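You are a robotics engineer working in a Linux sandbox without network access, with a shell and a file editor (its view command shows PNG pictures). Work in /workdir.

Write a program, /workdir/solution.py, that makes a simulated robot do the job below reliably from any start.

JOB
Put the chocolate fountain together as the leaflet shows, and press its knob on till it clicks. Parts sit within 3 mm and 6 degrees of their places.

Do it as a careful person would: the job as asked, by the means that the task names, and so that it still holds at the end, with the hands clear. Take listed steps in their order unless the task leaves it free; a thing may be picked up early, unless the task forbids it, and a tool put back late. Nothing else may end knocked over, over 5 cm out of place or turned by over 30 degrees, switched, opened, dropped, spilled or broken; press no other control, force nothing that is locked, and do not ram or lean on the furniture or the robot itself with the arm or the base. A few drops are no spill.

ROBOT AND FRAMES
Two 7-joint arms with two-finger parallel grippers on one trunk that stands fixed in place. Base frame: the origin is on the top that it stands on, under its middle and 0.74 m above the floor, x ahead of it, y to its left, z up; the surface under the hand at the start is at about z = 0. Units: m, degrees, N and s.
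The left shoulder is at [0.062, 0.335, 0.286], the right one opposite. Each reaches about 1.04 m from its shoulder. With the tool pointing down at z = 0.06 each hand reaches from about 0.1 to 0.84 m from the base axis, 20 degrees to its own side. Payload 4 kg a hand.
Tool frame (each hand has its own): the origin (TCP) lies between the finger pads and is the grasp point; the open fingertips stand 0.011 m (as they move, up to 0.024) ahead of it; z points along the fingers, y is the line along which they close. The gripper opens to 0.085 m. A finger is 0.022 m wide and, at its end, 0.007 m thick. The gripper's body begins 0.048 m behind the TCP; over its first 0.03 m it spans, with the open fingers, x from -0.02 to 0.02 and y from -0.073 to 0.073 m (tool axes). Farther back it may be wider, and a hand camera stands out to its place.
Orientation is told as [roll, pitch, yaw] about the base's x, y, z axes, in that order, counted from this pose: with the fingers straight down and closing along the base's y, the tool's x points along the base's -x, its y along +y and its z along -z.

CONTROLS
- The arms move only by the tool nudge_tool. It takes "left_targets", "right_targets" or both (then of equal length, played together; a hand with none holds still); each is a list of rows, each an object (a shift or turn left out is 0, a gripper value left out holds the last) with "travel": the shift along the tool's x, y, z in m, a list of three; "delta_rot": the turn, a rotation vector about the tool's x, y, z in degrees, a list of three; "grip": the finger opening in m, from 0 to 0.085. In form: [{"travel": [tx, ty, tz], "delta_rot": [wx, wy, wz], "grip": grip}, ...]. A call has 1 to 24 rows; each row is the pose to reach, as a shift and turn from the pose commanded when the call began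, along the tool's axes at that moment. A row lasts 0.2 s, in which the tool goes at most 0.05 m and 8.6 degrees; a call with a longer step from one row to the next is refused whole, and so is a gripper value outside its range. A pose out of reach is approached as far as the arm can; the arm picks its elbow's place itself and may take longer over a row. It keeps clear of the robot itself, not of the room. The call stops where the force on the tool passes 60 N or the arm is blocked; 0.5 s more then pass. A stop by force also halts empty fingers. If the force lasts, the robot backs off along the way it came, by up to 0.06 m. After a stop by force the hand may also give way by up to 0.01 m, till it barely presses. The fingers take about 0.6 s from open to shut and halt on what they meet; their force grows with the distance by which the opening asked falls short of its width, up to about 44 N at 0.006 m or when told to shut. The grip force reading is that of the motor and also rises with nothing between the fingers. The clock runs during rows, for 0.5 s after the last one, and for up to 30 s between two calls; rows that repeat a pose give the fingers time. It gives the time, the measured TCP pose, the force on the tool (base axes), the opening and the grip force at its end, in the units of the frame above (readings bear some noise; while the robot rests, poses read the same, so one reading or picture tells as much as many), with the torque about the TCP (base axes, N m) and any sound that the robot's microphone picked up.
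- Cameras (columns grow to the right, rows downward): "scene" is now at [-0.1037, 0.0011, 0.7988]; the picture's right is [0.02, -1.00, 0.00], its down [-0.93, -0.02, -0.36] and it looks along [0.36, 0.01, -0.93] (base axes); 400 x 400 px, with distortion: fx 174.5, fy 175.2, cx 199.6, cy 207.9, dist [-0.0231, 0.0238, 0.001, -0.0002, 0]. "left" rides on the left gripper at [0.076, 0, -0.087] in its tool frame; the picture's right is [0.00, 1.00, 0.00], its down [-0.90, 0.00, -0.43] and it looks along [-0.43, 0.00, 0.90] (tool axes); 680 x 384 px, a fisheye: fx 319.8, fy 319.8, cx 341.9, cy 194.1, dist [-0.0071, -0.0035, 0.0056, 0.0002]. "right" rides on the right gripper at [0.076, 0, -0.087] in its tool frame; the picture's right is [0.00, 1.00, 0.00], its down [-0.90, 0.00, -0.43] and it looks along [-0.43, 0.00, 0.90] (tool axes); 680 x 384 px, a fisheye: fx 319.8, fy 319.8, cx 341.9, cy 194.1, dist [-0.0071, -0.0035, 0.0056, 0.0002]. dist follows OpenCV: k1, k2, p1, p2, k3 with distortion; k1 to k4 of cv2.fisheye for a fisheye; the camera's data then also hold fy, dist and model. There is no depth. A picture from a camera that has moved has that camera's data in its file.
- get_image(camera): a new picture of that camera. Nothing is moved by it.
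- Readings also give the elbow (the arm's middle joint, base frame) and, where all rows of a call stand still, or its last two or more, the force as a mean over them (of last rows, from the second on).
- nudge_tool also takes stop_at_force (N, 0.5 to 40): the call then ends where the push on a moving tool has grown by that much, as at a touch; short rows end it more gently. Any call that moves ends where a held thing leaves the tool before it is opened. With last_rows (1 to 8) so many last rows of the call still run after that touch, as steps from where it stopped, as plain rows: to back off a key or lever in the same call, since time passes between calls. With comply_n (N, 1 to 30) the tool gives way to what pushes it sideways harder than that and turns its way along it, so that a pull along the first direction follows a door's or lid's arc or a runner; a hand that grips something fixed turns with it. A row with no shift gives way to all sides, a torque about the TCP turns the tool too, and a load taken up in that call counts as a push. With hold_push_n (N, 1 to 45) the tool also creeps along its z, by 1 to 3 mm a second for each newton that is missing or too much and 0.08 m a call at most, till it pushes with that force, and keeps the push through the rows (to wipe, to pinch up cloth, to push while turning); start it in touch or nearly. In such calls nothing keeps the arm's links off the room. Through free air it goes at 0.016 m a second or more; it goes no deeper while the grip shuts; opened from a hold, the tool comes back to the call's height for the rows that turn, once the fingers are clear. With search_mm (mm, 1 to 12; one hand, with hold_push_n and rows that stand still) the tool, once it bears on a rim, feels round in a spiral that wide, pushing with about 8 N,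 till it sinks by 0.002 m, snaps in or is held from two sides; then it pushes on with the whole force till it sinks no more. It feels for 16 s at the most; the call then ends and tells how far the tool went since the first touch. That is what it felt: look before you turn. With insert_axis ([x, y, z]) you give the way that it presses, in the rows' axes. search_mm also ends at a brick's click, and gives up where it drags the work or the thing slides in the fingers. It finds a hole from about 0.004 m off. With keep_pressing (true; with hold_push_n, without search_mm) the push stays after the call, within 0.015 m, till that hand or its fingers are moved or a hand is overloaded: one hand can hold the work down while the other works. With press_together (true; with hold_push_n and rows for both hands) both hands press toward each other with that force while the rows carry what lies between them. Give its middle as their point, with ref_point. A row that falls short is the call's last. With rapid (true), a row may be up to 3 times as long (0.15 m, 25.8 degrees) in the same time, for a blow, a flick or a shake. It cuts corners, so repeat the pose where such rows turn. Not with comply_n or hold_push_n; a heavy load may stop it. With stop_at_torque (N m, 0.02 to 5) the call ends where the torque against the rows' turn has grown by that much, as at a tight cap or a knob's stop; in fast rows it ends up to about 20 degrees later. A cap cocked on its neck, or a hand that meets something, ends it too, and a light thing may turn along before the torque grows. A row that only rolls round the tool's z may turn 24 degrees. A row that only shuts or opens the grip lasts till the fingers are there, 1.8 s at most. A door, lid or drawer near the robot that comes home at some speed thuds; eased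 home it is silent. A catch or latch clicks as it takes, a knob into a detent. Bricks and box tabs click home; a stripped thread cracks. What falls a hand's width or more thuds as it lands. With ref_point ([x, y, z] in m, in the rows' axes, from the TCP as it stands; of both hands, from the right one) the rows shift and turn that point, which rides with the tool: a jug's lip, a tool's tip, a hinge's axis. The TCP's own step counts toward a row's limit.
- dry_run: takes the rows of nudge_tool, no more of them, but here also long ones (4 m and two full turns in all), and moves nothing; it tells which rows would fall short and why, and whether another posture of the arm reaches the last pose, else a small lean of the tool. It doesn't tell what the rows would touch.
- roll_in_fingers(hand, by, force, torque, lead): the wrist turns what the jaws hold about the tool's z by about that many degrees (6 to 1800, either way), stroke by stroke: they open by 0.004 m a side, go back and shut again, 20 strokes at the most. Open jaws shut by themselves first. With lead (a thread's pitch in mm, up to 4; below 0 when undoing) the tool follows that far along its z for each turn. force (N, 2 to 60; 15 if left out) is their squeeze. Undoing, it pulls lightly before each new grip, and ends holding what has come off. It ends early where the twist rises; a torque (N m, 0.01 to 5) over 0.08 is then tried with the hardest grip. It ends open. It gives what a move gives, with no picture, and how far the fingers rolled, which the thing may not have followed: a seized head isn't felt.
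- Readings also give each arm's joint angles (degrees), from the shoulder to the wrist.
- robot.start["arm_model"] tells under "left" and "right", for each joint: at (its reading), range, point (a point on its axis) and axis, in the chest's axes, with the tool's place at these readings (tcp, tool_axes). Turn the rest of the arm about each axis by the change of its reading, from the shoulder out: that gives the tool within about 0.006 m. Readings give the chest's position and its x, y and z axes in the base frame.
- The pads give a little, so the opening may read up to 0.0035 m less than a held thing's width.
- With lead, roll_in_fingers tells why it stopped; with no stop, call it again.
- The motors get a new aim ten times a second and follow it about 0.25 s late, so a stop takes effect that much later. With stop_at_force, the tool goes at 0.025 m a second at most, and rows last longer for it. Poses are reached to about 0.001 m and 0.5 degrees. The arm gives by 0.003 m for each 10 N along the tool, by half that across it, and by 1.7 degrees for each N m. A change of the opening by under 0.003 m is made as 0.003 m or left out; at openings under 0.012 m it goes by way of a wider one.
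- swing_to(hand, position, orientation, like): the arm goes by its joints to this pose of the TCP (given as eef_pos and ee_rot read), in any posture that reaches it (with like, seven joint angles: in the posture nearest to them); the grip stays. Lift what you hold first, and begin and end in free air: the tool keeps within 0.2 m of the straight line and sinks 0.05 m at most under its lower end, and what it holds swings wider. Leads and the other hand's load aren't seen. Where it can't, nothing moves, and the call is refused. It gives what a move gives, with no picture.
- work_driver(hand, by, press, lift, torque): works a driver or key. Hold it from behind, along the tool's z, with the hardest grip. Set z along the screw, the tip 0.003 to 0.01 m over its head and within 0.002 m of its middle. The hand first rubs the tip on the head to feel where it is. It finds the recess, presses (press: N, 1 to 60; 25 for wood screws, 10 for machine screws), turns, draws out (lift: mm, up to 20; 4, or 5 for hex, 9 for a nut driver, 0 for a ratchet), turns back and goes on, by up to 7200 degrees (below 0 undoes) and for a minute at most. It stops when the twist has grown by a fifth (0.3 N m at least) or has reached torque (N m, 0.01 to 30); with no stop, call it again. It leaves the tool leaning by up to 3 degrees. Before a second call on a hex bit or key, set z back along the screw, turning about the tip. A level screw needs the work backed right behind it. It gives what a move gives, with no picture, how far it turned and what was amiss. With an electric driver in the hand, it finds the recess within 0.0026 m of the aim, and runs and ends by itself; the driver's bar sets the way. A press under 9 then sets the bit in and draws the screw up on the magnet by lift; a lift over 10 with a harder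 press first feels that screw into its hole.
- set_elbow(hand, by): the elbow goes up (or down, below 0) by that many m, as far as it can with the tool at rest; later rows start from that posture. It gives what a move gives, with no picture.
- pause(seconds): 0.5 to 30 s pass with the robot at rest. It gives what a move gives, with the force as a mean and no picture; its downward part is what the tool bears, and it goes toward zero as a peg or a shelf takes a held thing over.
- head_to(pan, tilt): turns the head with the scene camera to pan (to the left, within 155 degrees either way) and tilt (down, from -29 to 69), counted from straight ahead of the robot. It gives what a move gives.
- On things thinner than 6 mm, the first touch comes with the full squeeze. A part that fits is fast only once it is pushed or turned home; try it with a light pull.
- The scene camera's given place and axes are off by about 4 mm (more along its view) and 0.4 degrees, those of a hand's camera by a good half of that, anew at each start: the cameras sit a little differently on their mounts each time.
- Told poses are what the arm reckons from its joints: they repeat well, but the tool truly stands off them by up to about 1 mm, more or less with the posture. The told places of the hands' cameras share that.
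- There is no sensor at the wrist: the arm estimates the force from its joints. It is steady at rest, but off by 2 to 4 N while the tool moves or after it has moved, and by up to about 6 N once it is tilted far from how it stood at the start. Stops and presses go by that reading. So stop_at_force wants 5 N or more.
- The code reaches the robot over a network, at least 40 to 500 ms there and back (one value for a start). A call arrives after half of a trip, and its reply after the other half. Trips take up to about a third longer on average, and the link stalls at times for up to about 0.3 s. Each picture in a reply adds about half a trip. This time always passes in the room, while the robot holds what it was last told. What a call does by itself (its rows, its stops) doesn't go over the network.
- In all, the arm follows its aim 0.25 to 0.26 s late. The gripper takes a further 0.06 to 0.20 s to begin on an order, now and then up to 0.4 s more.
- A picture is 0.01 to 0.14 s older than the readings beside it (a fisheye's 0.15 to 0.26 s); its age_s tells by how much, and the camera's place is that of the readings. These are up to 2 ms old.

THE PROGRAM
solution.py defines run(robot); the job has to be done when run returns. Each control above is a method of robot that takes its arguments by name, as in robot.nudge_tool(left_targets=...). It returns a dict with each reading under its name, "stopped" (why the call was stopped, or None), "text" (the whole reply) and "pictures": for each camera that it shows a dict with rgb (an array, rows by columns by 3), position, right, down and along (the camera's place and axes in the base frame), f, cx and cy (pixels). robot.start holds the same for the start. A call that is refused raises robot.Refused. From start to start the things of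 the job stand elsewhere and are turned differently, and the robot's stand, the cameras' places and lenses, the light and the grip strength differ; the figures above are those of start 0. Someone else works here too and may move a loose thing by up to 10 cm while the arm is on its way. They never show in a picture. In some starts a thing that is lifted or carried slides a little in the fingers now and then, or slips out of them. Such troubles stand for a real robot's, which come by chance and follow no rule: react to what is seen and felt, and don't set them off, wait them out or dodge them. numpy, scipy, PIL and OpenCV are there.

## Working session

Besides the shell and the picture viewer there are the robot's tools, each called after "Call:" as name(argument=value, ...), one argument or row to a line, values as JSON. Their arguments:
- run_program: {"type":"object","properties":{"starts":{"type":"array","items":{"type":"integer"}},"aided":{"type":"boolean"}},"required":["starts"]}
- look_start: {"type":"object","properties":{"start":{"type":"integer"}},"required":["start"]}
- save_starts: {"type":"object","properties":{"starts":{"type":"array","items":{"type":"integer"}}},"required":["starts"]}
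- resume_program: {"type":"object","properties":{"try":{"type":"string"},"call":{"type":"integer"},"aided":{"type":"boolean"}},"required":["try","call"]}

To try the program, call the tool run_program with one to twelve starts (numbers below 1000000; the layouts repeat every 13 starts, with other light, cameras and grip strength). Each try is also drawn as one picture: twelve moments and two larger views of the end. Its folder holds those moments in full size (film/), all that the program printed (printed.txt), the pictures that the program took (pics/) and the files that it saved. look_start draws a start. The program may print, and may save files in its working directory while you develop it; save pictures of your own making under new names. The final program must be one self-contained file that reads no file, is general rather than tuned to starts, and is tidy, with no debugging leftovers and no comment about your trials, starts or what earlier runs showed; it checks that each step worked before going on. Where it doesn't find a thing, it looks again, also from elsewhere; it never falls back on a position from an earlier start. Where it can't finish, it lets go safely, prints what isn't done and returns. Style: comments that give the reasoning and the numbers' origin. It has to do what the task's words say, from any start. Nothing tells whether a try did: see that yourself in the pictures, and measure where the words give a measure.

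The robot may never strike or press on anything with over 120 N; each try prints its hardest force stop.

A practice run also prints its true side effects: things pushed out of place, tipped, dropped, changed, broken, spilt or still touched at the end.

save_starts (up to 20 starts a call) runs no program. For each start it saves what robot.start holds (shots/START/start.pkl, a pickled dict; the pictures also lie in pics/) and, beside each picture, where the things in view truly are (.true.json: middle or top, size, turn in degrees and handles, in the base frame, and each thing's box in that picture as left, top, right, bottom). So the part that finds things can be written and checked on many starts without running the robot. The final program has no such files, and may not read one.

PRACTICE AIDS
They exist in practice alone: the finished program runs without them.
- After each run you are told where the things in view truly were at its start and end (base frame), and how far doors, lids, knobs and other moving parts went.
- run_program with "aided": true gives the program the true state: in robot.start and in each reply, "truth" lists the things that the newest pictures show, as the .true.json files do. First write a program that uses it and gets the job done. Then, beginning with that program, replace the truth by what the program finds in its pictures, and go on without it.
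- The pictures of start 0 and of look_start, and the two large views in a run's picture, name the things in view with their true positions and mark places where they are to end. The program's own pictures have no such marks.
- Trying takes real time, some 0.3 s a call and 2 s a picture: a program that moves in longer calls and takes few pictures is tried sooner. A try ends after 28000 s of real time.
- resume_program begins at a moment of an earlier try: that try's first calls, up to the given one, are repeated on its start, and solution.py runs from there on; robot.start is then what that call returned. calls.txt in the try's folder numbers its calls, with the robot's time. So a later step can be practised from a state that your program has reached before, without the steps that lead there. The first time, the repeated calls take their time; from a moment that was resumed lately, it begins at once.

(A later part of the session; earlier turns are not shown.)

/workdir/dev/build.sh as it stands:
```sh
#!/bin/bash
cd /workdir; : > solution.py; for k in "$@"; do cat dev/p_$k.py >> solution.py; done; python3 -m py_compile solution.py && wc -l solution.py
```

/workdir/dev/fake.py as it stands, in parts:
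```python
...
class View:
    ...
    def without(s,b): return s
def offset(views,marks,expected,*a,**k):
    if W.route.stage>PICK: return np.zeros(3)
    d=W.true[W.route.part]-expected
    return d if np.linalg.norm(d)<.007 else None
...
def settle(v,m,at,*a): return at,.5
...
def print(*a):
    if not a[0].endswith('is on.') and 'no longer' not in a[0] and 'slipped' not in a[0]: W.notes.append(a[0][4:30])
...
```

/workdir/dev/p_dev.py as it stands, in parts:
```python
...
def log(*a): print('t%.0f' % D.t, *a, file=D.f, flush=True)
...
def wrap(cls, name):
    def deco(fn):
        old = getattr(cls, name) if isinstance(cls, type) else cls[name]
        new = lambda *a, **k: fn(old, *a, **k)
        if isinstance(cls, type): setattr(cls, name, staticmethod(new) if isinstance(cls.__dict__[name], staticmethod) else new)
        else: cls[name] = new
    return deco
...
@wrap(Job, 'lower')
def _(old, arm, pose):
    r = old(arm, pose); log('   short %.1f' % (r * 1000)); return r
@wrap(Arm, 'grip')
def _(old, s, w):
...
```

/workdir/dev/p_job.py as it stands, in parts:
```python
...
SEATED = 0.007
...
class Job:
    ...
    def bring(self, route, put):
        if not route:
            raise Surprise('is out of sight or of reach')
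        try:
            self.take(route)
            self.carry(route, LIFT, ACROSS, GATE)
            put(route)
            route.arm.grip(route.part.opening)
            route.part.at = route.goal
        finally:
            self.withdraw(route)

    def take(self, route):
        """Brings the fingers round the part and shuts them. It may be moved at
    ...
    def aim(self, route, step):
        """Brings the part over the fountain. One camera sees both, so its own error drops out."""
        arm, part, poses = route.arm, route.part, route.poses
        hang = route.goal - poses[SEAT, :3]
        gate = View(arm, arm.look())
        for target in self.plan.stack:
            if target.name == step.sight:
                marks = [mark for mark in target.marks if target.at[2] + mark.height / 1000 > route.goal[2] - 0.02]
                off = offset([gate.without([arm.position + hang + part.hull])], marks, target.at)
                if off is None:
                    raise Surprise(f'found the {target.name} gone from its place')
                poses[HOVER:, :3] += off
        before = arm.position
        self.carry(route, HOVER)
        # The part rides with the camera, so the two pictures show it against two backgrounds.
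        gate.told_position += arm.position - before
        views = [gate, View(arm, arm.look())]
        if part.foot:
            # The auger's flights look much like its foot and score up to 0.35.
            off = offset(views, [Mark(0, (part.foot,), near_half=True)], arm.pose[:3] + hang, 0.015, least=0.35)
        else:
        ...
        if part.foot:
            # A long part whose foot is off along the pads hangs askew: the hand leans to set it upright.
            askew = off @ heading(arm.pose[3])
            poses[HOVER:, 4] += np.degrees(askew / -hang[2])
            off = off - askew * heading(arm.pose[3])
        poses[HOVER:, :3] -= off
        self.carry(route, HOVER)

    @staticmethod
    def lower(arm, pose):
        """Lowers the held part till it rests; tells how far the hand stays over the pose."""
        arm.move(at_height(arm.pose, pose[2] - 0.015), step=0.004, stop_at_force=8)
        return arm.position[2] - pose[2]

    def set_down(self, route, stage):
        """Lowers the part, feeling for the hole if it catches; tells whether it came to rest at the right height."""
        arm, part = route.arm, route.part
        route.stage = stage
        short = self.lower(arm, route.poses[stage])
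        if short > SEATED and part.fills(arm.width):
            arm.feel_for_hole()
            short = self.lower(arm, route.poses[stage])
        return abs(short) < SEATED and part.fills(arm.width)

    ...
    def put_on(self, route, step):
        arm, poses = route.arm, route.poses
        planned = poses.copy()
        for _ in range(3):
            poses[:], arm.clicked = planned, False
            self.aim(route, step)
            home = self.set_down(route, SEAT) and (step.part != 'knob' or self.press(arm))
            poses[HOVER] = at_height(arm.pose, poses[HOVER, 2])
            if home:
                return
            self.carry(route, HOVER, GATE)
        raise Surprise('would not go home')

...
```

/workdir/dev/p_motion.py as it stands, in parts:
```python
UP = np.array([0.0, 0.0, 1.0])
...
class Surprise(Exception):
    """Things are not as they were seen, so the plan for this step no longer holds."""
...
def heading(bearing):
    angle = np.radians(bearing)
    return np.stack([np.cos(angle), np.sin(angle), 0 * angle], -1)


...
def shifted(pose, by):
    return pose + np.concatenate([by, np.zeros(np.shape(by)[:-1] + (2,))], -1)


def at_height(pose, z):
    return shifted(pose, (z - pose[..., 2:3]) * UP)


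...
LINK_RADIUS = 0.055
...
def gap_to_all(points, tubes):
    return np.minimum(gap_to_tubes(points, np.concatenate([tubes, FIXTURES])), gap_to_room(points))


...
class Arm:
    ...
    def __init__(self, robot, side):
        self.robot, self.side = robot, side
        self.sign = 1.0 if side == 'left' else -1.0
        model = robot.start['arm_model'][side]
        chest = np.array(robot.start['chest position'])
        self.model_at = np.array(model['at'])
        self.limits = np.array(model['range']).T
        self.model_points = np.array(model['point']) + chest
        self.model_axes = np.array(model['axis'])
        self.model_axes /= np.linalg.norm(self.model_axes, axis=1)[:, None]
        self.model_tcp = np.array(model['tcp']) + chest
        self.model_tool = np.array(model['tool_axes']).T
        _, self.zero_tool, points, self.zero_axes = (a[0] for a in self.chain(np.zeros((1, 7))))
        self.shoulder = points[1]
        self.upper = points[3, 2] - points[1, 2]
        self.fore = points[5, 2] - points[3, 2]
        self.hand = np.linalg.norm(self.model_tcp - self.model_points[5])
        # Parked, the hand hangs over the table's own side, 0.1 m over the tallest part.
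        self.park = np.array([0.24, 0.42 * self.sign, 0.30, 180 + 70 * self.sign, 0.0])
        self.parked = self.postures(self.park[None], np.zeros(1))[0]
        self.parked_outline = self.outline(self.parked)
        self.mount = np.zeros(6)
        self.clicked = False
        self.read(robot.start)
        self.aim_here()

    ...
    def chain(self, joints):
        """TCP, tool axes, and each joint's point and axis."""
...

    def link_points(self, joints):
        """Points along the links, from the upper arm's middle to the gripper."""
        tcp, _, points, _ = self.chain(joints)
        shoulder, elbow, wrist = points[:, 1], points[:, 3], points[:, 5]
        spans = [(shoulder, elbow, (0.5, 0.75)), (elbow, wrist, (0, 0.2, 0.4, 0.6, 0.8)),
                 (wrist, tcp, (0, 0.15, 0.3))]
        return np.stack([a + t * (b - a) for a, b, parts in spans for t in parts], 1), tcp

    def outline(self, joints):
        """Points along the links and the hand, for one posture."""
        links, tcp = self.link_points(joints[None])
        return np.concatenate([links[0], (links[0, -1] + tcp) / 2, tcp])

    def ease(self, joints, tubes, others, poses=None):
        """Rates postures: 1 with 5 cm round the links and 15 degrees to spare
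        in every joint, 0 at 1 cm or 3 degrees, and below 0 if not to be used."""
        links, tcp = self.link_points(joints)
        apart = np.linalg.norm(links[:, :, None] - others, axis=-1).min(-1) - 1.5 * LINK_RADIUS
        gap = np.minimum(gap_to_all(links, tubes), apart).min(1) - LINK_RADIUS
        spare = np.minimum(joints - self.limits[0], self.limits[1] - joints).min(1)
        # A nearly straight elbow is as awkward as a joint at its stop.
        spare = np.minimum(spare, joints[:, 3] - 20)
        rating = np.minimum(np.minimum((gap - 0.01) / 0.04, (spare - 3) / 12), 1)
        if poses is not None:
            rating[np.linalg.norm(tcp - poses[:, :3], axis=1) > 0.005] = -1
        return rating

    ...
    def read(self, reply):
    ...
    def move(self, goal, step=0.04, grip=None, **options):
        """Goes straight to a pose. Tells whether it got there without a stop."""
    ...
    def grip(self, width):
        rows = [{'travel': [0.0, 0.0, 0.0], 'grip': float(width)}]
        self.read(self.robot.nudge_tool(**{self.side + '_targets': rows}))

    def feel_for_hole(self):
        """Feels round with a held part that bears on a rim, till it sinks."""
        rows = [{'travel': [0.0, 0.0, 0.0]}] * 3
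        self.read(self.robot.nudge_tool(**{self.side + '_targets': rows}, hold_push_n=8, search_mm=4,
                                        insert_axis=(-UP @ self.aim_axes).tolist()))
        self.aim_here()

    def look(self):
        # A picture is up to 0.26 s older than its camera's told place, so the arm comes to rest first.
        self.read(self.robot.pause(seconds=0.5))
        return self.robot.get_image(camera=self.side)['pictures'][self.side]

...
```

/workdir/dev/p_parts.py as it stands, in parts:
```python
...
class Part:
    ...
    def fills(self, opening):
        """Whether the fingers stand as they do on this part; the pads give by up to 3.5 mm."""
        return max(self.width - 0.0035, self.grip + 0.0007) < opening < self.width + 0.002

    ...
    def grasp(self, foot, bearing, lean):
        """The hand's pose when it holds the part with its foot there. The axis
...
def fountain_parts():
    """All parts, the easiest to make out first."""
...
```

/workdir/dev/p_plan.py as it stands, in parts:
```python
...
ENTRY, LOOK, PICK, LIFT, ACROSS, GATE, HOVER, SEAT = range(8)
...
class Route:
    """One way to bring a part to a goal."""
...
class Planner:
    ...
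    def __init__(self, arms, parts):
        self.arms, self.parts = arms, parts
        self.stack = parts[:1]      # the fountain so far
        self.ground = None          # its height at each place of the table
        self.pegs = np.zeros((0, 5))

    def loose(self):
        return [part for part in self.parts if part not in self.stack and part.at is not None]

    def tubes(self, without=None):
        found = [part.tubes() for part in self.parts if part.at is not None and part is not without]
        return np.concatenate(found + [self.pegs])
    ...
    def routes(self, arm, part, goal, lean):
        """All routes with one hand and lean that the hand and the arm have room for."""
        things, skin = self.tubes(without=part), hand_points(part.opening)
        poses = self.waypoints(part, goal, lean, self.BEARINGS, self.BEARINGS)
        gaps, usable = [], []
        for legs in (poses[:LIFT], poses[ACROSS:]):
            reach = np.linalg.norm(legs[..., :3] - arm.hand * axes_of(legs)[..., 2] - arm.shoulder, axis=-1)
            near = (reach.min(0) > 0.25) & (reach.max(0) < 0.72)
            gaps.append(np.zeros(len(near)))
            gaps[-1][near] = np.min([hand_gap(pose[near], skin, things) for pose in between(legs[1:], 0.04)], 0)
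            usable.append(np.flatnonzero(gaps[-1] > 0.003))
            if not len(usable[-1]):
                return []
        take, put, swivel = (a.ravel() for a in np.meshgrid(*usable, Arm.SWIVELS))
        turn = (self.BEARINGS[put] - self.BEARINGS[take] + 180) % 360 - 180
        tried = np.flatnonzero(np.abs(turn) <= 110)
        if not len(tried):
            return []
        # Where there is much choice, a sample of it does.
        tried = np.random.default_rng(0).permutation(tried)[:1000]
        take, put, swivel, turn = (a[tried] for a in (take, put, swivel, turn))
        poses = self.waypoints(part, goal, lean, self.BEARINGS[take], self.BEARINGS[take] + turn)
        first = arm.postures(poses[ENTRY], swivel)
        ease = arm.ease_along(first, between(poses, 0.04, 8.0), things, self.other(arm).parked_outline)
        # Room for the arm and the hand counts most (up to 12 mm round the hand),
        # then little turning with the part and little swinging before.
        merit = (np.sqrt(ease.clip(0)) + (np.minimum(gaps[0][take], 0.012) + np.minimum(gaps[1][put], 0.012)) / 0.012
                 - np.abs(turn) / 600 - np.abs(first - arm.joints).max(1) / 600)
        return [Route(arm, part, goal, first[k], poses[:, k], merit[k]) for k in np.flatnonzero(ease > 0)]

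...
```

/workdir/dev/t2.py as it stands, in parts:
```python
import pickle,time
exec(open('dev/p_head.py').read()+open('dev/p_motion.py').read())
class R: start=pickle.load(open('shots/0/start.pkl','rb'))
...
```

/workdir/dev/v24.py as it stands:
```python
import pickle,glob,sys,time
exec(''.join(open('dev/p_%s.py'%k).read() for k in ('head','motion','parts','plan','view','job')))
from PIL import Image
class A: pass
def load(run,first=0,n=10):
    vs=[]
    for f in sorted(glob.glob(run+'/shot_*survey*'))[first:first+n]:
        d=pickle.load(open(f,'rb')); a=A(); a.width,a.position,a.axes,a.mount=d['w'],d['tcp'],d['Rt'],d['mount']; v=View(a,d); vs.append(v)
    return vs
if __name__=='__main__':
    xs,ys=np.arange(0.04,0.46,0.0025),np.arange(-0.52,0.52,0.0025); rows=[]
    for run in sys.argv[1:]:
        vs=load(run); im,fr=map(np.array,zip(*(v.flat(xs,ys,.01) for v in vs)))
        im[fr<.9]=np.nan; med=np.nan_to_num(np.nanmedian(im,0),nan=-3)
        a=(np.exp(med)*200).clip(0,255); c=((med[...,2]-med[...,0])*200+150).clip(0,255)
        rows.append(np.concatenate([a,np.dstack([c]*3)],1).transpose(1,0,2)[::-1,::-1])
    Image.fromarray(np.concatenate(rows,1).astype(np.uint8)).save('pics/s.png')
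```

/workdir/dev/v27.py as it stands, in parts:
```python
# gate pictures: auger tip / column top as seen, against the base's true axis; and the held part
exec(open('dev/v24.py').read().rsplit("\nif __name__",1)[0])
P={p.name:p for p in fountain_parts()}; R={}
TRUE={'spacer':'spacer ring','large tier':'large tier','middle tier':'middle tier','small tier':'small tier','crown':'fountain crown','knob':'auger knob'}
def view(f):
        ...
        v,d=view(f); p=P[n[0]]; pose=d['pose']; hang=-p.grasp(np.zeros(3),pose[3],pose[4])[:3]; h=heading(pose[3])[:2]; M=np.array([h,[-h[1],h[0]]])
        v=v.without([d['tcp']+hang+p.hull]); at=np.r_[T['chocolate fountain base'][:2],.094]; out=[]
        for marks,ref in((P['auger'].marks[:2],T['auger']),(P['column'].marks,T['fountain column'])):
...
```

```bash
cd /workdir; export OMP_NUM_THREADS=1 OPENBLAS_NUM_THREADS=1; cat > dev/v28.py <<'E'
# hover pictures: (auger tip seen through the hole) - (held ring), against (base axis) - (ring's true place)
exec(open('dev/v24.py').read().rsplit("\nif __name__",1)[0])
P={p.name:p for p in fountain_parts()}; R={}
TRUE={'spacer':'spacer ring','large tier':'large tier','middle tier':'middle tier','small tier':'small tier','crown':'fountain crown'}
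def view(f):
    d=pickle.load(open(f,'rb')); a=A(); a.width,a.position,a.axes,a.mount=d['w'],d['tcp'],d['Rt'],d['mount']; return View(a,d),d
for run in sorted(glob.glob('runs/01[012]_*')):
    fs=sorted(glob.glob(run+'/shot_*')); T={}
    for i,f in enumerate(fs):
        d=pickle.load(open(f,'rb'))
        for x in d['truth']: T[x['name']]=np.array(x['centre'])
        n=[k for k in TRUE if f.endswith(k.replace(' ','')+'_hover.pkl')]
        if not n or 'pose' not in d or 'mount' not in d: continue
        v,d=view(f); g,dg=view(fs[i-1]); p=P[n[0]]; pose=d['pose']; hang=-p.grasp(np.zeros(3),pose[3],pose[4])[:3]; h=heading(pose[3])[:2]; M=np.array([h,[-h[1],h[0]]])
        g0=g.without([dg['tcp']+hang+p.hull]); g=g.without([]); g.told_position=g.told_position+d['tcp']-dg['tcp']
        at=np.r_[T['chocolate fountain base'][:2],.094]; exp=d['tcp']+hang
        c=[np.array(x['centre'])-p.height/2*UP for x in d['truth'] if x['name']==TRUE[n[0]]]
        if not c: continue
        ring=min(c,key=lambda a:np.linalg.norm(a-exp))
        if np.linalg.norm(ring-exp)>.01: continue
        o=offset([g,v],p.marks,exp); 
        if o is None: print('no ring',f); continue
        e_ring=M@(exp+o-ring)[:2]*1000; out=[*e_ring]
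        for vv,marks in((v,P['auger'].marks[:2]),(v,P['auger'].marks[:1]),(g0,P['auger'].marks[:2])):
            o=offset([vv],marks,at,least=0); sc=settle([vv],marks,at)[1]; out+=[*(M@o[:2]*1000-e_ring),sc]
        R.setdefault((n[0],round(pose[4])),[]).append(out)
        if np.hypot(*out[2:4])>1.8: print(f,np.round(out,2))
np.set_printoptions(precision=2,suppress=True,linewidth=200,floatmode='fixed')
print('ring err | net hover both marks, score | net hover edge only | net gate')
for k,r in sorted(R.items()): r=np.array(r); print(k,len(r),'\n   mean',r.mean(0),'\n   sd  ',r.std(0),'min score',r[:,4::3].min(0))
E
time python3 dev/v28.py
```

```text
runs/010_start0/shot_033_spacer_hover.pkl [-0.49 -1.56 -4.29  1.03  0.27  0.33  1.    0.31  0.25  1.5   0.29]
runs/010_start0/shot_038_largetier_hover.pkl [-0.52 -1.33  5.29 -2.71  0.21 -1.31  0.34  0.24  0.51  1.5   0.31]
runs/010_start11/shot_050_largetier_hover.pkl [-0.47 -0.62  5.83  1.62  0.21 -0.96  0.26  0.3   0.58 -0.1   0.34]
runs/010_start11/shot_055_spacer_hover.pkl [-0.36 -1.27 -4.44  0.18  0.32 -4.53  0.16  0.38  0.46  0.77  0.29]
runs/010_start12/shot_038_largetier_hover.pkl [-1.53  0.41  4.9  -2.55  0.18 -1.75 -0.72  0.28  0.41 -0.76  0.25]
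runs/010_start16/shot_050_largetier_hover.pkl [-0.58 -0.64  5.44  1.01  0.18 -1.62  1.24  0.26  0.58  1.03  0.32]
runs/010_start2/shot_038_largetier_hover.pkl [-1.18 -1.47  5.53 -2.36  0.19 -1.44  0.55  0.31  1.06  0.99  0.31]
runs/010_start7/shot_033_spacer_hover.pkl [-0.17  0.36 -3.73  0.31  0.31  1.06  0.26  0.33  0.27  0.1   0.28]
runs/010_start7/shot_038_largetier_hover.pkl [-0.19 -0.25  6.37  1.45  0.18 -2.07  5.65  0.25  0.48  0.84  0.36]
runs/010_start7/shot_058_smalltier_hover.pkl [-1.13 -0.01  1.77  0.76  0.47  1.82  0.11  0.43  2.53  1.34  0.33]
runs/010_start7/shot_063_crown_hover.pkl [-0.81  0.9   1.74 -0.72  0.54  1.8  -0.75  0.45  0.98 -0.5   0.29]
runs/010_start8/shot_038_largetier_hover.pkl [ 0.23 -0.47  6.59  1.04  0.15 -1.39 -0.4   0.25  1.24 -0.14  0.31]
runs/011_start17/shot_032_spacer_hover.pkl [-1.3   1.07 -3.99 -0.04  0.26 -4.05 -0.09  0.29  0.45  0.53  0.32]
runs/011_start17/shot_037_largetier_hover.pkl [-1.32  0.92  4.96 -3.11  0.17 -0.83 -0.69  0.35  0.83  0.23  0.37]
runs/011_start17/shot_042_spacer_hover.pkl [-0.95  0.58 -5.09 -0.01  0.3  -5.25 -0.02  0.32  0.26  0.78  0.34]
runs/011_start18/shot_037_largetier_hover.pkl [-1.03  0.18  5.64  1.17  0.17 -0.9  -1.08  0.32  1.1  -0.25  0.34]
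runs/011_start20/shot_037_largetier_hover.pkl [-1.91 -0.31 -4.75  0.78  0.19 -4.85  0.83  0.27  1.34  0.68  0.3 ]
runs/011_start21/shot_032_spacer_hover.pkl [-0.43  0.05 -5.33 -0.62  0.32 -5.39 -0.65  0.37  0.09 -0.47  0.36]
runs/011_start22/shot_037_largetier_hover.pkl [-0.33 -0.72  6.27  5.08  0.16  0.94  0.25  0.31  0.3   0.81  0.32]
runs/011_start22/shot_047_middletier_hover.pkl [ 0.59 -0.39 -2.36  0.15  0.32  0.2   0.14  0.37  0.38  0.59  0.28]
runs/011_start23/shot_095_spacer_hover.pkl [ 0.11  0.31 -4.57  0.19  0.29 -4.64  0.18  0.35 -0.31 -0.    0.33]
runs/011_start23/shot_100_largetier_hover.pkl [ 0.05  1.14  5.79  1.09  0.18 -3.68 -0.99  0.26  0.5  -0.59  0.34]
runs/011_start24/shot_084_largetier_hover.pkl [ 0.46 -1.23  3.29 -4.53  0.17 -1.31  0.52  0.34  0.33  0.05  0.3 ]
runs/011_start26/shot_037_largetier_hover.pkl [-0.21  0.47  5.64  1.09  0.19 -1.03 -0.56  0.27  0.57 -0.12  0.37]
runs/011_start27/shot_037_largetier_hover.pkl [-1.47 -1.33  5.61  0.89  0.15 -1.19  0.72  0.32  1.54  1.19  0.35]
runs/011_start28/shot_032_spacer_hover.pkl [-1.23 -1.03 -3.66  0.15  0.29  0.2  -0.04  0.33  0.78  0.56  0.33]
runs/011_start28/shot_037_largetier_hover.pkl [-1.04 -1.67 -4.67  0.46  0.21 -1.62 -0.18  0.32  0.77  0.39  0.32]
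runs/011_start28/shot_042_spacer_hover.pkl [-1.31 -1.07  8.55  1.06  0.26  1.91  0.47  0.32  6.5   0.84  0.28]
runs/011_start28/shot_062_crown_hover.pkl [-0.95 -1.59  1.59  1.06  0.42  1.84  0.94  0.4   2.19  1.28  0.32]
runs/012_start29/shot_037_largetier_hover.pkl [-0.83  0.61  5.56  4.52  0.14 -1.42 -0.21  0.31  0.28 -0.04  0.31]
runs/012_start29/shot_047_middletier_hover.pkl [-0.48 -0.5  -2.12  0.71  0.34 -2.28  0.78  0.41  0.11  1.11  0.31]
runs/012_start30/shot_045_spacer_hover.pkl [-0.54 -0.83 -3.51  0.43  0.29  0.21  0.42  0.35 -0.21  0.5   0.33]
runs/012_start30/shot_063_largetier_hover.pkl [-1.41 -1.17 -4.36  0.57  0.35 -4.51  0.57  0.39  0.6   0.99  0.34]
runs/012_start31/shot_032_spacer_hover.pkl [ 0.46 -0.49 -5.29  0.49  0.29 -0.11  0.12  0.35  0.16  0.68  0.3 ]
runs/012_start31/shot_037_largetier_hover.pkl [ 0.43 -0.47  4.85  4.58  0.15 -2.66  8.33  0.26  0.41  0.5   0.28]
runs/012_start31/shot_096_smalltier_hover.pkl [-0.93 -0.34  1.76  0.44  0.34  2.1   0.55  0.34  2.24  0.75  0.35]
runs/012_start33/shot_050_largetier_hover.pkl [-0.44  0.22  5.4   0.51  0.16 -0.33  8.28  0.3   0.03  1.19  0.37]
runs/012_start34/shot_032_spacer_hover.pkl [-0.74 -0.96 -3.39 -0.7   0.3   0.76 -0.53  0.37  0.45 -0.39  0.38]
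runs/012_start34/shot_037_largetier_hover.pkl [-1.6  -1.13  6.58  0.44  0.15 -1.74  4.51  0.26  1.78 -0.26  0.32]
runs/012_start35/shot_032_spacer_hover.pkl [-0.89 -1.53 -4.51  1.07  0.28  0.41  0.59  0.33  0.42  0.67  0.32]
runs/012_start35/shot_037_largetier_hover.pkl [-0.89 -1.68  5.45  2.42  0.2  -1.27 -0.18  0.26  0.66  0.99  0.38]
runs/012_start36/shot_048_largetier_hover.pkl [-1.92 -0.5  -6.37 -1.73  0.17  0.65 -1.28  0.29  1.78 -0.37  0.24]
runs/012_start36/shot_053_spacer_hover.pkl [-2.47 -0.45 -4.3  -0.41  0.3  -4.38 -0.42  0.37  2.38  0.22  0.31]
runs/012_start36/shot_063_spacer_hover.pkl [-2.14 -0.11  2.22 -0.87  0.37  2.4  -0.9   0.41  2.15 -0.7   0.31]
runs/012_start36/shot_068_smalltier_hover.pkl [-1.76 -1.27  2.04  0.15  0.34  0.44 -0.5   0.34  2.16  0.5   0.3 ]
runs/012_start36/shot_073_crown_hover.pkl [-2.07 -0.07  2.68 -1.33  0.4   2.83 -1.32  0.42  2.24 -0.78  0.29]
runs/012_start37/shot_048_largetier_hover.pkl [-0.91 -0.33  5.88 -2.31  0.18 -1.08  0.17  0.24  0.77 -0.28  0.38]
runs/012_start37/shot_081_smalltier_hover.pkl [-1.91 -1.41  2.07  0.36  0.38  1.81  0.18  0.4   2.41  1.32  0.39]
runs/012_start38/shot_054_spacer_hover.pkl [-0.08 -0.38 -5.48  0.44  0.25 -5.51  0.36  0.29  0.05  0.75  0.25]
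runs/012_start38/shot_059_largetier_hover.pkl [-0.3  -0.3  -4.1  -0.37  0.16 -1.52 -0.26  0.26  0.72  0.44  0.3 ]
runs/012_start40/shot_048_largetier_hover.pkl [-1.62  0.01  3.64 -1.62  0.15 -1.32  0.74  0.28  0.79  0.59  0.28]
runs/012_start40/shot_070_middletier_hover.pkl [-1.37 -0.25 -1.85  0.64  0.38 -2.09  0.65  0.4   0.34  0.12  0.28]
ring err | net hover both marks, score | net hover edge only | net gate
('crown', -40) 23 
   mean [-0.89 -0.27  0.69 -0.14  0.43  0.81 -0.18  0.43  0.79  0.03  0.31] 
   sd   [0.79 0.76 0.74 0.68 0.05 0.75 0.68 0.03 0.74 0.69 0.04] min score [0.34 0.34 0.26]
('large tier', -56) 25 
   mean [-0.75 -0.35  4.02  0.24  0.17 -1.31  1.02  0.28  0.77  0.32  0.33] 
   sd   [0.68 0.74 3.55 2.41 0.02 1.23 2.64 0.03 0.46 0.62 0.04] min score [0.14 0.24 0.24]
('large tier', -50) 2 
   mean [-1.22 -1.42 -4.52  0.52  0.28 -3.06  0.20  0.35  0.69  0.69  0.33] 
   sd   [0.18 0.25 0.15 0.06 0.07 1.44 0.38 0.03 0.09 0.30 0.01] min score [0.21 0.32 0.32]
('middle tier', -40) 26 
   mean [-0.89 -0.45  0.10  0.03  0.38  0.33 -0.25  0.39  1.23  0.24  0.33] 
   sd   [0.69 0.61 1.06 0.54 0.04 1.02 0.62 0.02 0.60 0.55 0.04] min score [0.31 0.35 0.25]
('small tier', -40) 23 
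   mean [-1.10 -0.73  0.61  0.20  0.37  0.85 -0.04  0.39  1.23  0.57  0.31] 
   sd   [0.64 0.57 0.84 0.72 0.05 0.78 0.70 0.02 0.72 0.51 0.03] min score [0.30 0.34 0.25]
('spacer', -56) 28 
   mean [-0.77 -0.47 -1.34  0.25  0.29 -0.19  0.18  0.36  0.52  0.43  0.32] 
   sd   [0.63 0.65 2.50 0.56 0.03 2.01 0.52 0.04 0.55 0.54 0.04] min score [0.25 0.29 0.24]
('spacer', -50) 26 
   mean [-0.72 -0.62  0.05  0.33  0.32 -0.34  0.26  0.39  0.91  0.50  0.32] 
   sd   [0.66 0.65 2.34 0.59 0.03 1.87 0.56 0.04 1.26 0.61 0.04] min score [0.26 0.32 0.23]
('spacer', -40) 24 
   mean [-0.67 -0.41  0.46 -0.01  0.42  0.60 -0.08  0.43  0.47  0.18  0.32] 
   sd   [0.78 0.67 0.61 0.53 0.04 0.63 0.53 0.03 0.71 0.60 0.04] min score [0.35 0.37 0.25]
real	0m13.324s
user	0m10.174s
sys	0m2.201s
```

```bash
cd /workdir; export OMP_NUM_THREADS=1 OPENBLAS_NUM_THREADS=1; grep -c FELT runs/01[012]_*/log.txt | grep -v ':0'; grep -B6 -A3 FELT runs/011_*/log.txt | cut -c1-200 | head -60; sed -n '/LARGE TIER/,/MIDDLE TIER/p' runs/011_start28/log.txt | cut -c1-200; cat dev/fake.py dev/smoke.py
```

```text
runs/010_start9/log.txt:1
runs/011_start23/log.txt:1
runs/011_start23/log.txt-t392    053_column_hover column score 0.49 off [0.4 2.8] err [  1.    3.3 -10. ] tilt 1
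runs/011_start23/log.txt-t407     l [190.8  -2.7 252.6] F [-0.5  0.9  0.9] w 0.0312 stopped in row 19 (left hand): the force on the tool changed by as muc []
runs/011_start23/log.txt-t407    short -10.0
runs/011_start23/log.txt-t423     l [230.5 199.2 193.6] F [-0.7  0.9  0.9] w 0.0312 stopped in row 9 (left hand): the force on the tool changed by as much []
runs/011_start23/log.txt-t423    short 25.0
runs/011_start23/log.txt-t429     l [231.4 196.9 168.4] F [-0.5  1.2  0. ] w 0.0312 stopped in row 3 (left hand): it sank and bears again, or is held from []
runs/011_start23/log.txt:t429    FELT [231.4 196.9 168.4]
runs/011_start23/log.txt-t430     l [231.6 196.9 168.3] F [ 0.3  0.1 -1.3] w 0.0312 stopped in row 2 (left hand): the force on the tool changed by as much []
runs/011_start23/log.txt-t430    short -0.3
runs/011_start23/log.txt-t432 == The column would not go home.
t324 LARGE TIER right merit 1.92 [ 286.8 -195.5   52.9  110.   -50. ] [110. -50.] to [217.1  15.9 122. ]
t332    033_largetier_look large tier score 0.49 off [-0.1 -1.7] err [ 0.9 -1.3 -0. ]
t334    034_largetier_pick large tier score 0.42 off [ 0.2 -0.4] err [ 1.1 -1.7 -0. ]
t339    035_largetier_pick large tier score 0.40 off [ 0.1 -0.5] err [ 1.  -1.8 -0. ]
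t341    grip 0.0408 23.6
t348    036_largetier_gate column score 0.39 off [0.4 0.6] err [1.5 0.5 0. ]
t351    037_largetier_hover large tier score 0.37 off [ 0.2 -1.3] err [ 1.7 -0.8  1. ]
t365     r [220.5   9.2 164.8] F [1.7 2.9 1. ] w 0.0408 stopped in row 14 (right hand): the force on the tool changed by as mu []
t365    short -0.1
t369 == The large tier is on.
t369 SPACER right merit 2.32 [ 161.9 -158.    39.9  140.   -50. ] [110. -50.] to [217.1  15.9 158. ]
t378    038_spacer_look spacer score 0.46 off [ 0.2 -1.2] err [ 0.7 -0.8 -0. ]
t381    039_spacer_pick spacer score 0.50 off [ 0.3 -0.1] err [ 0.9 -0.9 -0. ]
t385    040_spacer_pick spacer score 0.48 off [ 0.4 -0.3] err [ 1.1 -1.1 -0. ]
t387    grip 0.0408 23.4
t393    041_spacer_gate column score 0.29 off [-1.3  5.3] err [ 0.7  1.2 -1. ] tilt 3
t396    042_spacer_hover spacer score 0.47 off [-0.4 -1.1] err [ 1.4 -0.9  1. ]
t407     r [219.3  13.5 188.3] F [0.3 1.2 0.8] w 0.0408 stopped in row 18 (right hand): the force on the tool changed by as mu []
t407    short 0.4
t411 == The spacer is on.
t411 MIDDLE TIER right merit 2.32 [ 300.5 -324.    54.3  130.   -40. ] [110. -40.] to [217.1  15.9 168. ]
# kinematic stand-in for the robot: tests the Job's logic and the planner with moved / dropped parts
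import pickle,time,sys,os
exec(''.join(open('dev/p_%s.py'%k).read() for k in ('head','motion','parts','plan','view','job')))
np.set_printoptions(suppress=True,linewidth=200,precision=3)
HOME={'base':[(.2,.01)],'basin':[(.235,.352)],'large tier':[(.283,-.188)],'middle tier':[(.295,-.318)],'small tier':[(.227,-.39)],'crown':[(.155,-.353)],'seal':[(.155,.197)],
      'spacer':[(.155,-.153),(.155,-.219),(.155,-.285)],'column':[(.23,.197)],'auger':[(.305,.197)],'knob':[(.21,-.288)]}
class W: pass
def trial(seed,verbose=False):
    rng=np.random.default_rng(seed)
    class R: start=pickle.load(open('shots/%d/start.pkl'%(seed%13),'rb'))
    job=Job(R); home={k:list(v) for k,v in HOME.items()}
    W.true={p:np.r_[home[p.name].pop(0),0 if p.name=='base' else .01] for p in job.parts}
    W.true[job.parts[0]][:2]=rng.uniform([.185,-.008],[.225,.028])
    W.job=job; W.held=None; W.route=None; W.notes=[]; W.worst=1
    W.move_at=rng.choice([0,1,4,5,6,7,8,9,10,11]); W.slip_at=rng.integers(12) if rng.random()<.7 else -1; W.rng=rng
    job.do(); job.park()
def on_board(xy,r):
    return (abs(xy[0]-.235)<.115-r and abs(xy[1]+.278)<.155-r) or (abs(xy[0]-.235)<.115-r and abs(xy[1]-.302)<.155-r)
def free(p,xy):
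    return all(np.hypot(*(xy-a[:2]))>p.radius+q.radius+.004 for q,a in W.true.items() if q is not p and (q not in W.job.plan.stack or q.name in('base','basin')))
def f_move(s,goal,step=.04,grip=None,**o):
    goal=goal.copy(); way=goal-s.pose; way[3]=(way[3]+180)%360-180; ok=True; r=W.route
    if grip is not None: s.width=grip
    k=len(W.job.plan.stack)-1
    if o.get('stop_at_force') and W.held:
        z=r.poses[SEAT if r.stage==SEAT else PICK][2]
        if goal[2]<z: way[2]=z-s.pose[2]; ok=False; s.clicked=True
    if W.held and k==W.slip_at and r.stage==ACROSS:
        W.slip_at=-1; f=W.rng.uniform(.2,.8); p=W.held
        for _ in range(100):
            xy=(s.pose+way*f*W.rng.uniform(.3,1))[:2]+W.rng.normal(0,.025,2)
            if free(p,xy) and (on_board(xy,p.radius*.5) or not on_board(xy,-p.radius)) and xy[0]>.12 and p.height<.1: W.true[p]=np.r_[xy,.01*on_board(xy,0)]; W.notes.append(('slip',p.name,W.true[p])); break
        way*=f; W.held=None; s.width=p.grip; ok=False
    q=s.joints[None]
    for pose in between(np.stack([s.pose,s.pose+way])): q=s.follow(q,pose[None])
    s.joints=q[0]; s.aim_at(s.pose+way); s.position,s.axes=s.aim_position,s.aim_axes
    if r and r.stage==PICK and k==W.move_at:
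        W.move_at=-1; p=r.part
        for _ in range(200):
            xy=W.true[p][:2]+W.rng.uniform(.02,.1)*heading(W.rng.uniform(0,360))[:2]
            if free(p,xy) and on_board(xy,p.radius*.8): W.true[p]=np.r_[xy,.01]; W.notes.append(('moved',p.name,W.true[p])); break
    return ok
def f_grip(s,w):
    p=W.route.part
    if w<p.width: W.held=p; s.width=p.width-.001
    else:
        if W.held and W.route.stage==SEAT: W.true[p]=W.route.goal
        W.held=None; s.width=w
def f_swing(s,pose,joints):
    s.joints=joints; s.aim_at(pose); s.position,s.axes=s.aim_position,s.aim_axes; return True
Arm.move,Arm.grip,Arm.swing,Arm.look=f_move,f_grip,f_swing,lambda s:None
class View:
    def __init__(s,a,p): s.told_position=np.zeros(3)
    def without(s,b): return s
def offset(views,marks,expected,*a,**k):
    if W.route.stage>PICK: return np.zeros(3)
    d=W.true[W.route.part]-expected
    return d if np.linalg.norm(d)<.007 else None
def search(views,part,levels,others,slack):
    W.notes+=[('views',len(views))]*(part.name=='knob' and len(views)<10)
    return (np.r_[W.true[W.job.parts[0]][:2],levels[0,0]] if not others else W.true[part].copy()),.5
def calibrate(*a): pass
def settle(v,m,at,*a): return at,.5
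def map_ground(v): return np.array([[.01*on_board((x,y),0) for x in TABLE_X] for y in TABLE_Y])
_choose=Planner.choose
def choose(s,step):
    return _choose(s,step)
_bring=Job.bring
def bring(s,r,put):
    W.route=r; W.notes+=['detour '+r.part.name] if r and put==s.put_down else []; _bring(s,r,put)
Job.bring=bring
_print=print
def print(*a):
    if not a[0].endswith('is on.') and 'no longer' not in a[0] and 'slipped' not in a[0]: W.notes.append(a[0][4:30])
if __name__=='__main__':
  for seed in range(int(sys.argv[1]),int(sys.argv[2])):
    t=time.time()
    try: trial(seed); res='ok'
    except Stuck as e: res='STUCK %s'%e
    res=='ok' or _print(seed,res,W.notes[:5],flush=True)
# runs the built solution.py against a stand-in robot that replays recorded pictures: catches crashes only
import sys,pickle,glob,os,numpy as np
from scipy.spatial.transform import Rotation as Ro
os.makedirs('/tmp/smoke',exist_ok=True); src=open('solution.py').read(); W=os.getcwd(); os.chdir('/tmp/smoke'); G={}; exec(src,G)
S=[pickle.load(open(f,'rb')) for f in sorted(glob.glob(W+'/runs/009_start9/shot_*'))]
class R:
    class Refused(Exception): pass
    start=pickle.load(open(W+'/shots/9/start.pkl','rb')); st=dict(start); n=0; kin={}
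    def out(s,**k): return dict(s.st,**{'stopped':None,'text':'t: 1',**k})
    def put(s,h,p,Rm,q=None):
        a=s.kin[h]; s.st[h+'_eef_pos']=list(p); s.st[h+'_ee_rot']=list(Ro.from_matrix(Rm@G['FINGERS_DOWN']).as_euler('xyz',degrees=True)); a.read(s.out()); a.aim_here()
        s.st[h+'_joint angles']=list(q if q is not None else a.follow(a.joints[None],a.pose[None],6)[0]); a.read(s.out())
    def nudge_tool(s,**k):
        h='left' if 'left_targets' in k else 'right'; a=s.kin[h]; p,Rm=a.position,a.axes; stop=None
        for r in k[h+'_targets']:
            assert np.linalg.norm(r['travel'])<1.3
            if 'grip' in r: s.st[h+'_gripper_width']=max(r['grip'],J.part.width-.001 if J.stage==2 else 0)
            q=p+Rm@r['travel']
            if k.get('stop_at_force') and J.stage>2:
                z=J.poses[7 if J.stage==7 else 2][2]
                if q[2]<z: q[2]=z; stop='force'
            s.put(h,q,Rm@Ro.from_rotvec(r.get('delta_rot',[0,0,0]),degrees=True).as_matrix())
            if stop: return s.out(stopped=stop,text='heard: snap')
        return s.out()
    def swing_to(s,hand,position,orientation,like):
        s.put(hand,position,Ro.from_euler('xyz',orientation,degrees=True).as_matrix()@G['FINGERS_DOWN'],like); return s.out()
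    def pause(s,seconds): return s.out()
    def get_image(s,camera): s.n+=1; return s.out(pictures={camera:S[(s.n-1)%10]},truth=S[(s.n-1)%10]['truth'])
r=R(); r.kin={h:G['Arm'](r,h) for h in('left','right')}
ch=G['Planner'].choose
def choose(s,st):
    global J; J=ch(s,st); return J
G['Planner'].choose=choose
of=G['offset']
G['offset']=lambda *a,**k:(of(*a,**k),np.array([.001,0,0]))[1]
G['run'](r); print('calls ok',r.n)
```

```bash
cd /workdir; export OMP_NUM_THREADS=1 OPENBLAS_NUM_THREADS=1; python3 - <<'E'
import re
def sub(f,a,b):
    s=open(f).read(); assert s.count(a)==1,(f,a,s.count(a)); open(f,'w').write(s.replace(a,b))
J='dev/p_job.py'; M='dev/p_motion.py'; P='dev/p_plan.py'
sub(J,'''    @staticmethod
    def lower(arm, pose):
        """Lowers the held part till it rests; tells how far the hand stays over the pose."""
        arm.move(at_height(arm.pose, pose[2] - 0.015), step=0.004, stop_at_force=8)
        return arm.position[2] - pose[2]
''','''    def centre(self, route):
        """The column has 3 mm of play, so a ring that enters over it is steered to the
        auger's axis on its way down. That is aimed with the auger's tip inside the ring."""
        arm, seat = route.arm, route.poses[SEAT]
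        auger, column = self.plan.placed('auger'), self.plan.placed('column')
        foot = column.at + (column.height + 0.007) * UP
        arm.move(at_height(arm.pose, seat[2] + foot[2] - route.goal[2]), step=0.004, stop_at_force=8)
        views = [View(arm, arm.look())]
        ring, tip = offset(views, route.part.marks, foot), offset(views, auger.marks[:2], auger.at)
        # A tip that is farther off than that play has been pushed aside by a leaning column.
        if tip is None or np.linalg.norm(tip) > 0.003:
            tip = 0.0
        if ring is not None:
            seat[:2] = (arm.position + tip - ring)[:2]

    @staticmethod
    def lower(arm, pose, beyond=0.015):
        """Lowers the hand to a pose and beyond, till it rests; tells how far it stays over the pose."""
        arm.move(shifted(pose, -beyond * UP), step=0.004, stop_at_force=8)
        return arm.position[2] - pose[2]
''')
sub(J,'''        arm, part = route.arm, route.part
        route.stage = stage
        short = self.lower(arm, route.poses[stage])
        if short > SEATED and part.fills(arm.width):
            arm.feel_for_hole()
            short = self.lower(arm, route.poses[stage])
        return''','''        arm, part, pose = route.arm, route.part, route.poses[stage]
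        route.stage = stage
        short = self.lower(arm, pose)
        if not part.fills(arm.width):
            # It has slipped out, maybe into its place: the fingers go there and feel for it.
            arm.grip(part.opening)
            short = self.lower(arm, pose, beyond=0.0)
            arm.grip(part.grip)
        elif short > SEATED:
            arm.feel_for_hole()
            short = self.lower(arm, at_height(arm.pose, pose[2]))
        return''')
sub(J,'''        for target in self.plan.stack:
            if target.name == step.sight:
                marks = [mark for mark in target.marks if target.at[2] + mark.height / 1000 > route.goal[2] - 0.02]
                off = offset([gate.without([arm.position + hang + part.hull])], marks, target.at)
                if off is None:
                    raise Surprise(f'found the {target.name} gone from its place')
                poses[HOVER:, :3] += off
''','''        if step.sight:
            target = self.plan.placed(step.sight)
            marks = [mark for mark in target.marks if target.at[2] + mark.height / 1000 > route.goal[2] - 0.02]
            off = offset([gate.without([arm.position + hang + part.hull])], marks, target.at)
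            if off is None:
                raise Surprise(f'found the {target.name} gone from its place')
            poses[HOVER:, :3] += off
''')
sub(J,'''            self.aim(route, step)
            home =''','''            self.aim(route, step)
            if step.sight == 'column':
                self.centre(route)
            home =''')
sub(J,'''            route.part.at = route.goal
        finally:''','''            route.part.at = route.goal
        except Surprise:
            self.plan.failed.append(route)
            raise
        finally:''')
sub(P,'''        self.pegs = np.zeros((0, 5))

''','''        self.pegs = np.zeros((0, 5))
        self.failed = []            # routes on which something went wrong

    def placed(self, name):
        return next(part for part in self.stack if part.name == name)

''')
sub(P,'''        return [Route(arm, part, goal, first[k]''','''        # After a failure with the part in the same place, another side is worth a try.
        for failed in self.failed:
            change = poses[PICK] - failed.poses[PICK]
            alike = (np.linalg.norm(change[:, :3], axis=1) < 0.03) & (np.cos(np.radians(change[:, 3])) > 0.9)
            merit -= 0.5 * alike * (failed.arm is arm)
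        return [Route(arm, part, goal, first[k]''')
sub(M,'''    def link_points(self, joints):
        """Points along the links, from the upper arm's middle to the gripper."""
        tcp, _, points, _ = self.chain(joints)
        shoulder, elbow, wrist = points[:, 1], points[:, 3], points[:, 5]
        spans = [(shoulder, elbow, (0.5, 0.75)), (elbow, wrist, (0, 0.2, 0.4, 0.6, 0.8)),
                 (wrist, tcp, (0, 0.15, 0.3))]
        return np.stack([a + t * (b - a) for a, b, parts in spans for t in parts], 1), tcp

    def outline(self, joints):
        """Points along the links and the hand, for one posture."""
        links, tcp = self.link_points(joints[None])
        return np.concatenate([links[0], (links[0, -1] + tcp) / 2, tcp])
''','''    def outline(self, joints):
        """Points along the links from the upper arm's middle on; the last two are the hand's middle and the TCP."""
        tcp, _, points, _ = self.chain(joints)
        shoulder, elbow, wrist = points[:, 1], points[:, 3], points[:, 5]
        spans = [(shoulder, elbow, (0.5, 0.75)), (elbow, wrist, (0, 0.2, 0.4, 0.6, 0.8)),
                 (wrist, tcp, (0, 0.15, 0.3, 0.65, 1))]
        return np.stack([a + t * (b - a) for a, b, parts in spans for t in parts], 1)
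''')
sub(M,"self.parked_outline = self.outline(self.parked)","self.parked_outline = self.outline(self.parked[None])[0]")
sub(M,'''        links, tcp = self.link_points(joints)
        apart = np.linalg.norm(links[:, :, None] - others, axis=-1).min(-1) - 1.5 * LINK_RADIUS
        gap = np.minimum(gap_to_all(links, tubes), apart).min(1) - LINK_RADIUS
''','''        points = self.outline(joints)
        apart = np.linalg.norm(points[:, :, None] - others, axis=-1).min((1, 2)) - 1.5 * LINK_RADIUS
        gap = np.minimum(gap_to_all(points[:, :-2], tubes).min(1), apart) - LINK_RADIUS
''')
sub(M,"np.linalg.norm(tcp - poses[:, :3], axis=1) > 0.005","np.linalg.norm(points[:, -1] - poses[:, :3], axis=1) > 0.005")
D='dev/p_dev.py'
sub(D,'''def _(old, arm, pose):
    r = old(arm, pose);''','''def _(old, arm, pose, **k):
    r = old(arm, pose, **k);''')
sub(D,'''@wrap(Arm, 'grip')''','''@wrap(Job, 'centre')
def _(old, s, r):
    a = r.poses[SEAT].copy(); old(s, r); log('   centre', (r.poses[SEAT] - a)[:2] * 1000)
@wrap(Arm, 'grip')''')
E
grep -n "link_points\|outline(" dev/p_*.py dev/mc*.py dev/f*.py; dev/build.sh head motion parts plan view job dev; time python3 dev/smoke.py | tail -5; grep -n "could not be reached" -B4 runs/012_start39/log.txt | cut -c1-200 | head -20; grep -n -i "refus" runs/012_start39/calls.txt | head -3 | cut -c1-400
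```

```text
dev/p_motion.py:164:        self.parked_outline = self.outline(self.parked[None])[0]
dev/p_motion.py:231:    def outline(self, joints):
dev/p_motion.py:242:        points = self.outline(joints)
1303 solution.py
calls ok 75
69-t261     r [224.6  21.6  94.9] F [ 0.  -0.2  2. ] w 0.0432 stopped in row 18 (right hand): the force on the tool changed by as mu []
70-t261    short -0.8
71-t266 == The seal is on.
72-t266 BASIN right merit 2.10 [235.1 348.6  42.9  80.  -25. ] [100. -25.] to [224.8  23.3  80. ]
73:t266 == The basin could not be reached.
real	0m28.901s
user	0m28.540s
sys	0m0.199s
```

```bash
cd /workdir; export OMP_NUM_THREADS=1 OPENBLAS_NUM_THREADS=1; grep -n "def centre\|def placed\|self.failed\|beyond" dev/p_job.py dev/p_plan.py
(timeout 550 python3 dev/fake.py 0 15 > /tmp/f0.txt 2>&1 &  timeout 550 python3 dev/fake.py 15 30 > /tmp/f1.txt 2>&1; wait); cat /tmp/f0.txt /tmp/f1.txt
```

```text
dev/p_job.py:192:    def centre(self, route):
dev/p_job.py:208:    def lower(arm, pose, beyond=0.015):
dev/p_job.py:209:        """Lowers the hand to a pose and beyond, till it rests; tells how far it stays over the pose."""
dev/p_job.py:210:        arm.move(shifted(pose, -beyond * UP), step=0.004, stop_at_force=8)
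dev/p_job.py:221:            short = self.lower(arm, pose, beyond=0.0)
dev/p_plan.py:40:        self.failed = []            # routes on which something went wrong
dev/p_plan.py:42:    def placed(self, name):
dev/p_plan.py:104:        for failed in self.failed:
5 STUCK the spacer would not go on [('moved', 'spacer', array([ 0.179, -0.153,  0.01 ])), ('slip', 'spacer', array([ 0.178, -0.09 ,  0.   ])), 'spacer is out of sight or ', 'spacer is out of sight or ', 'spacer is out of sight or ']
```

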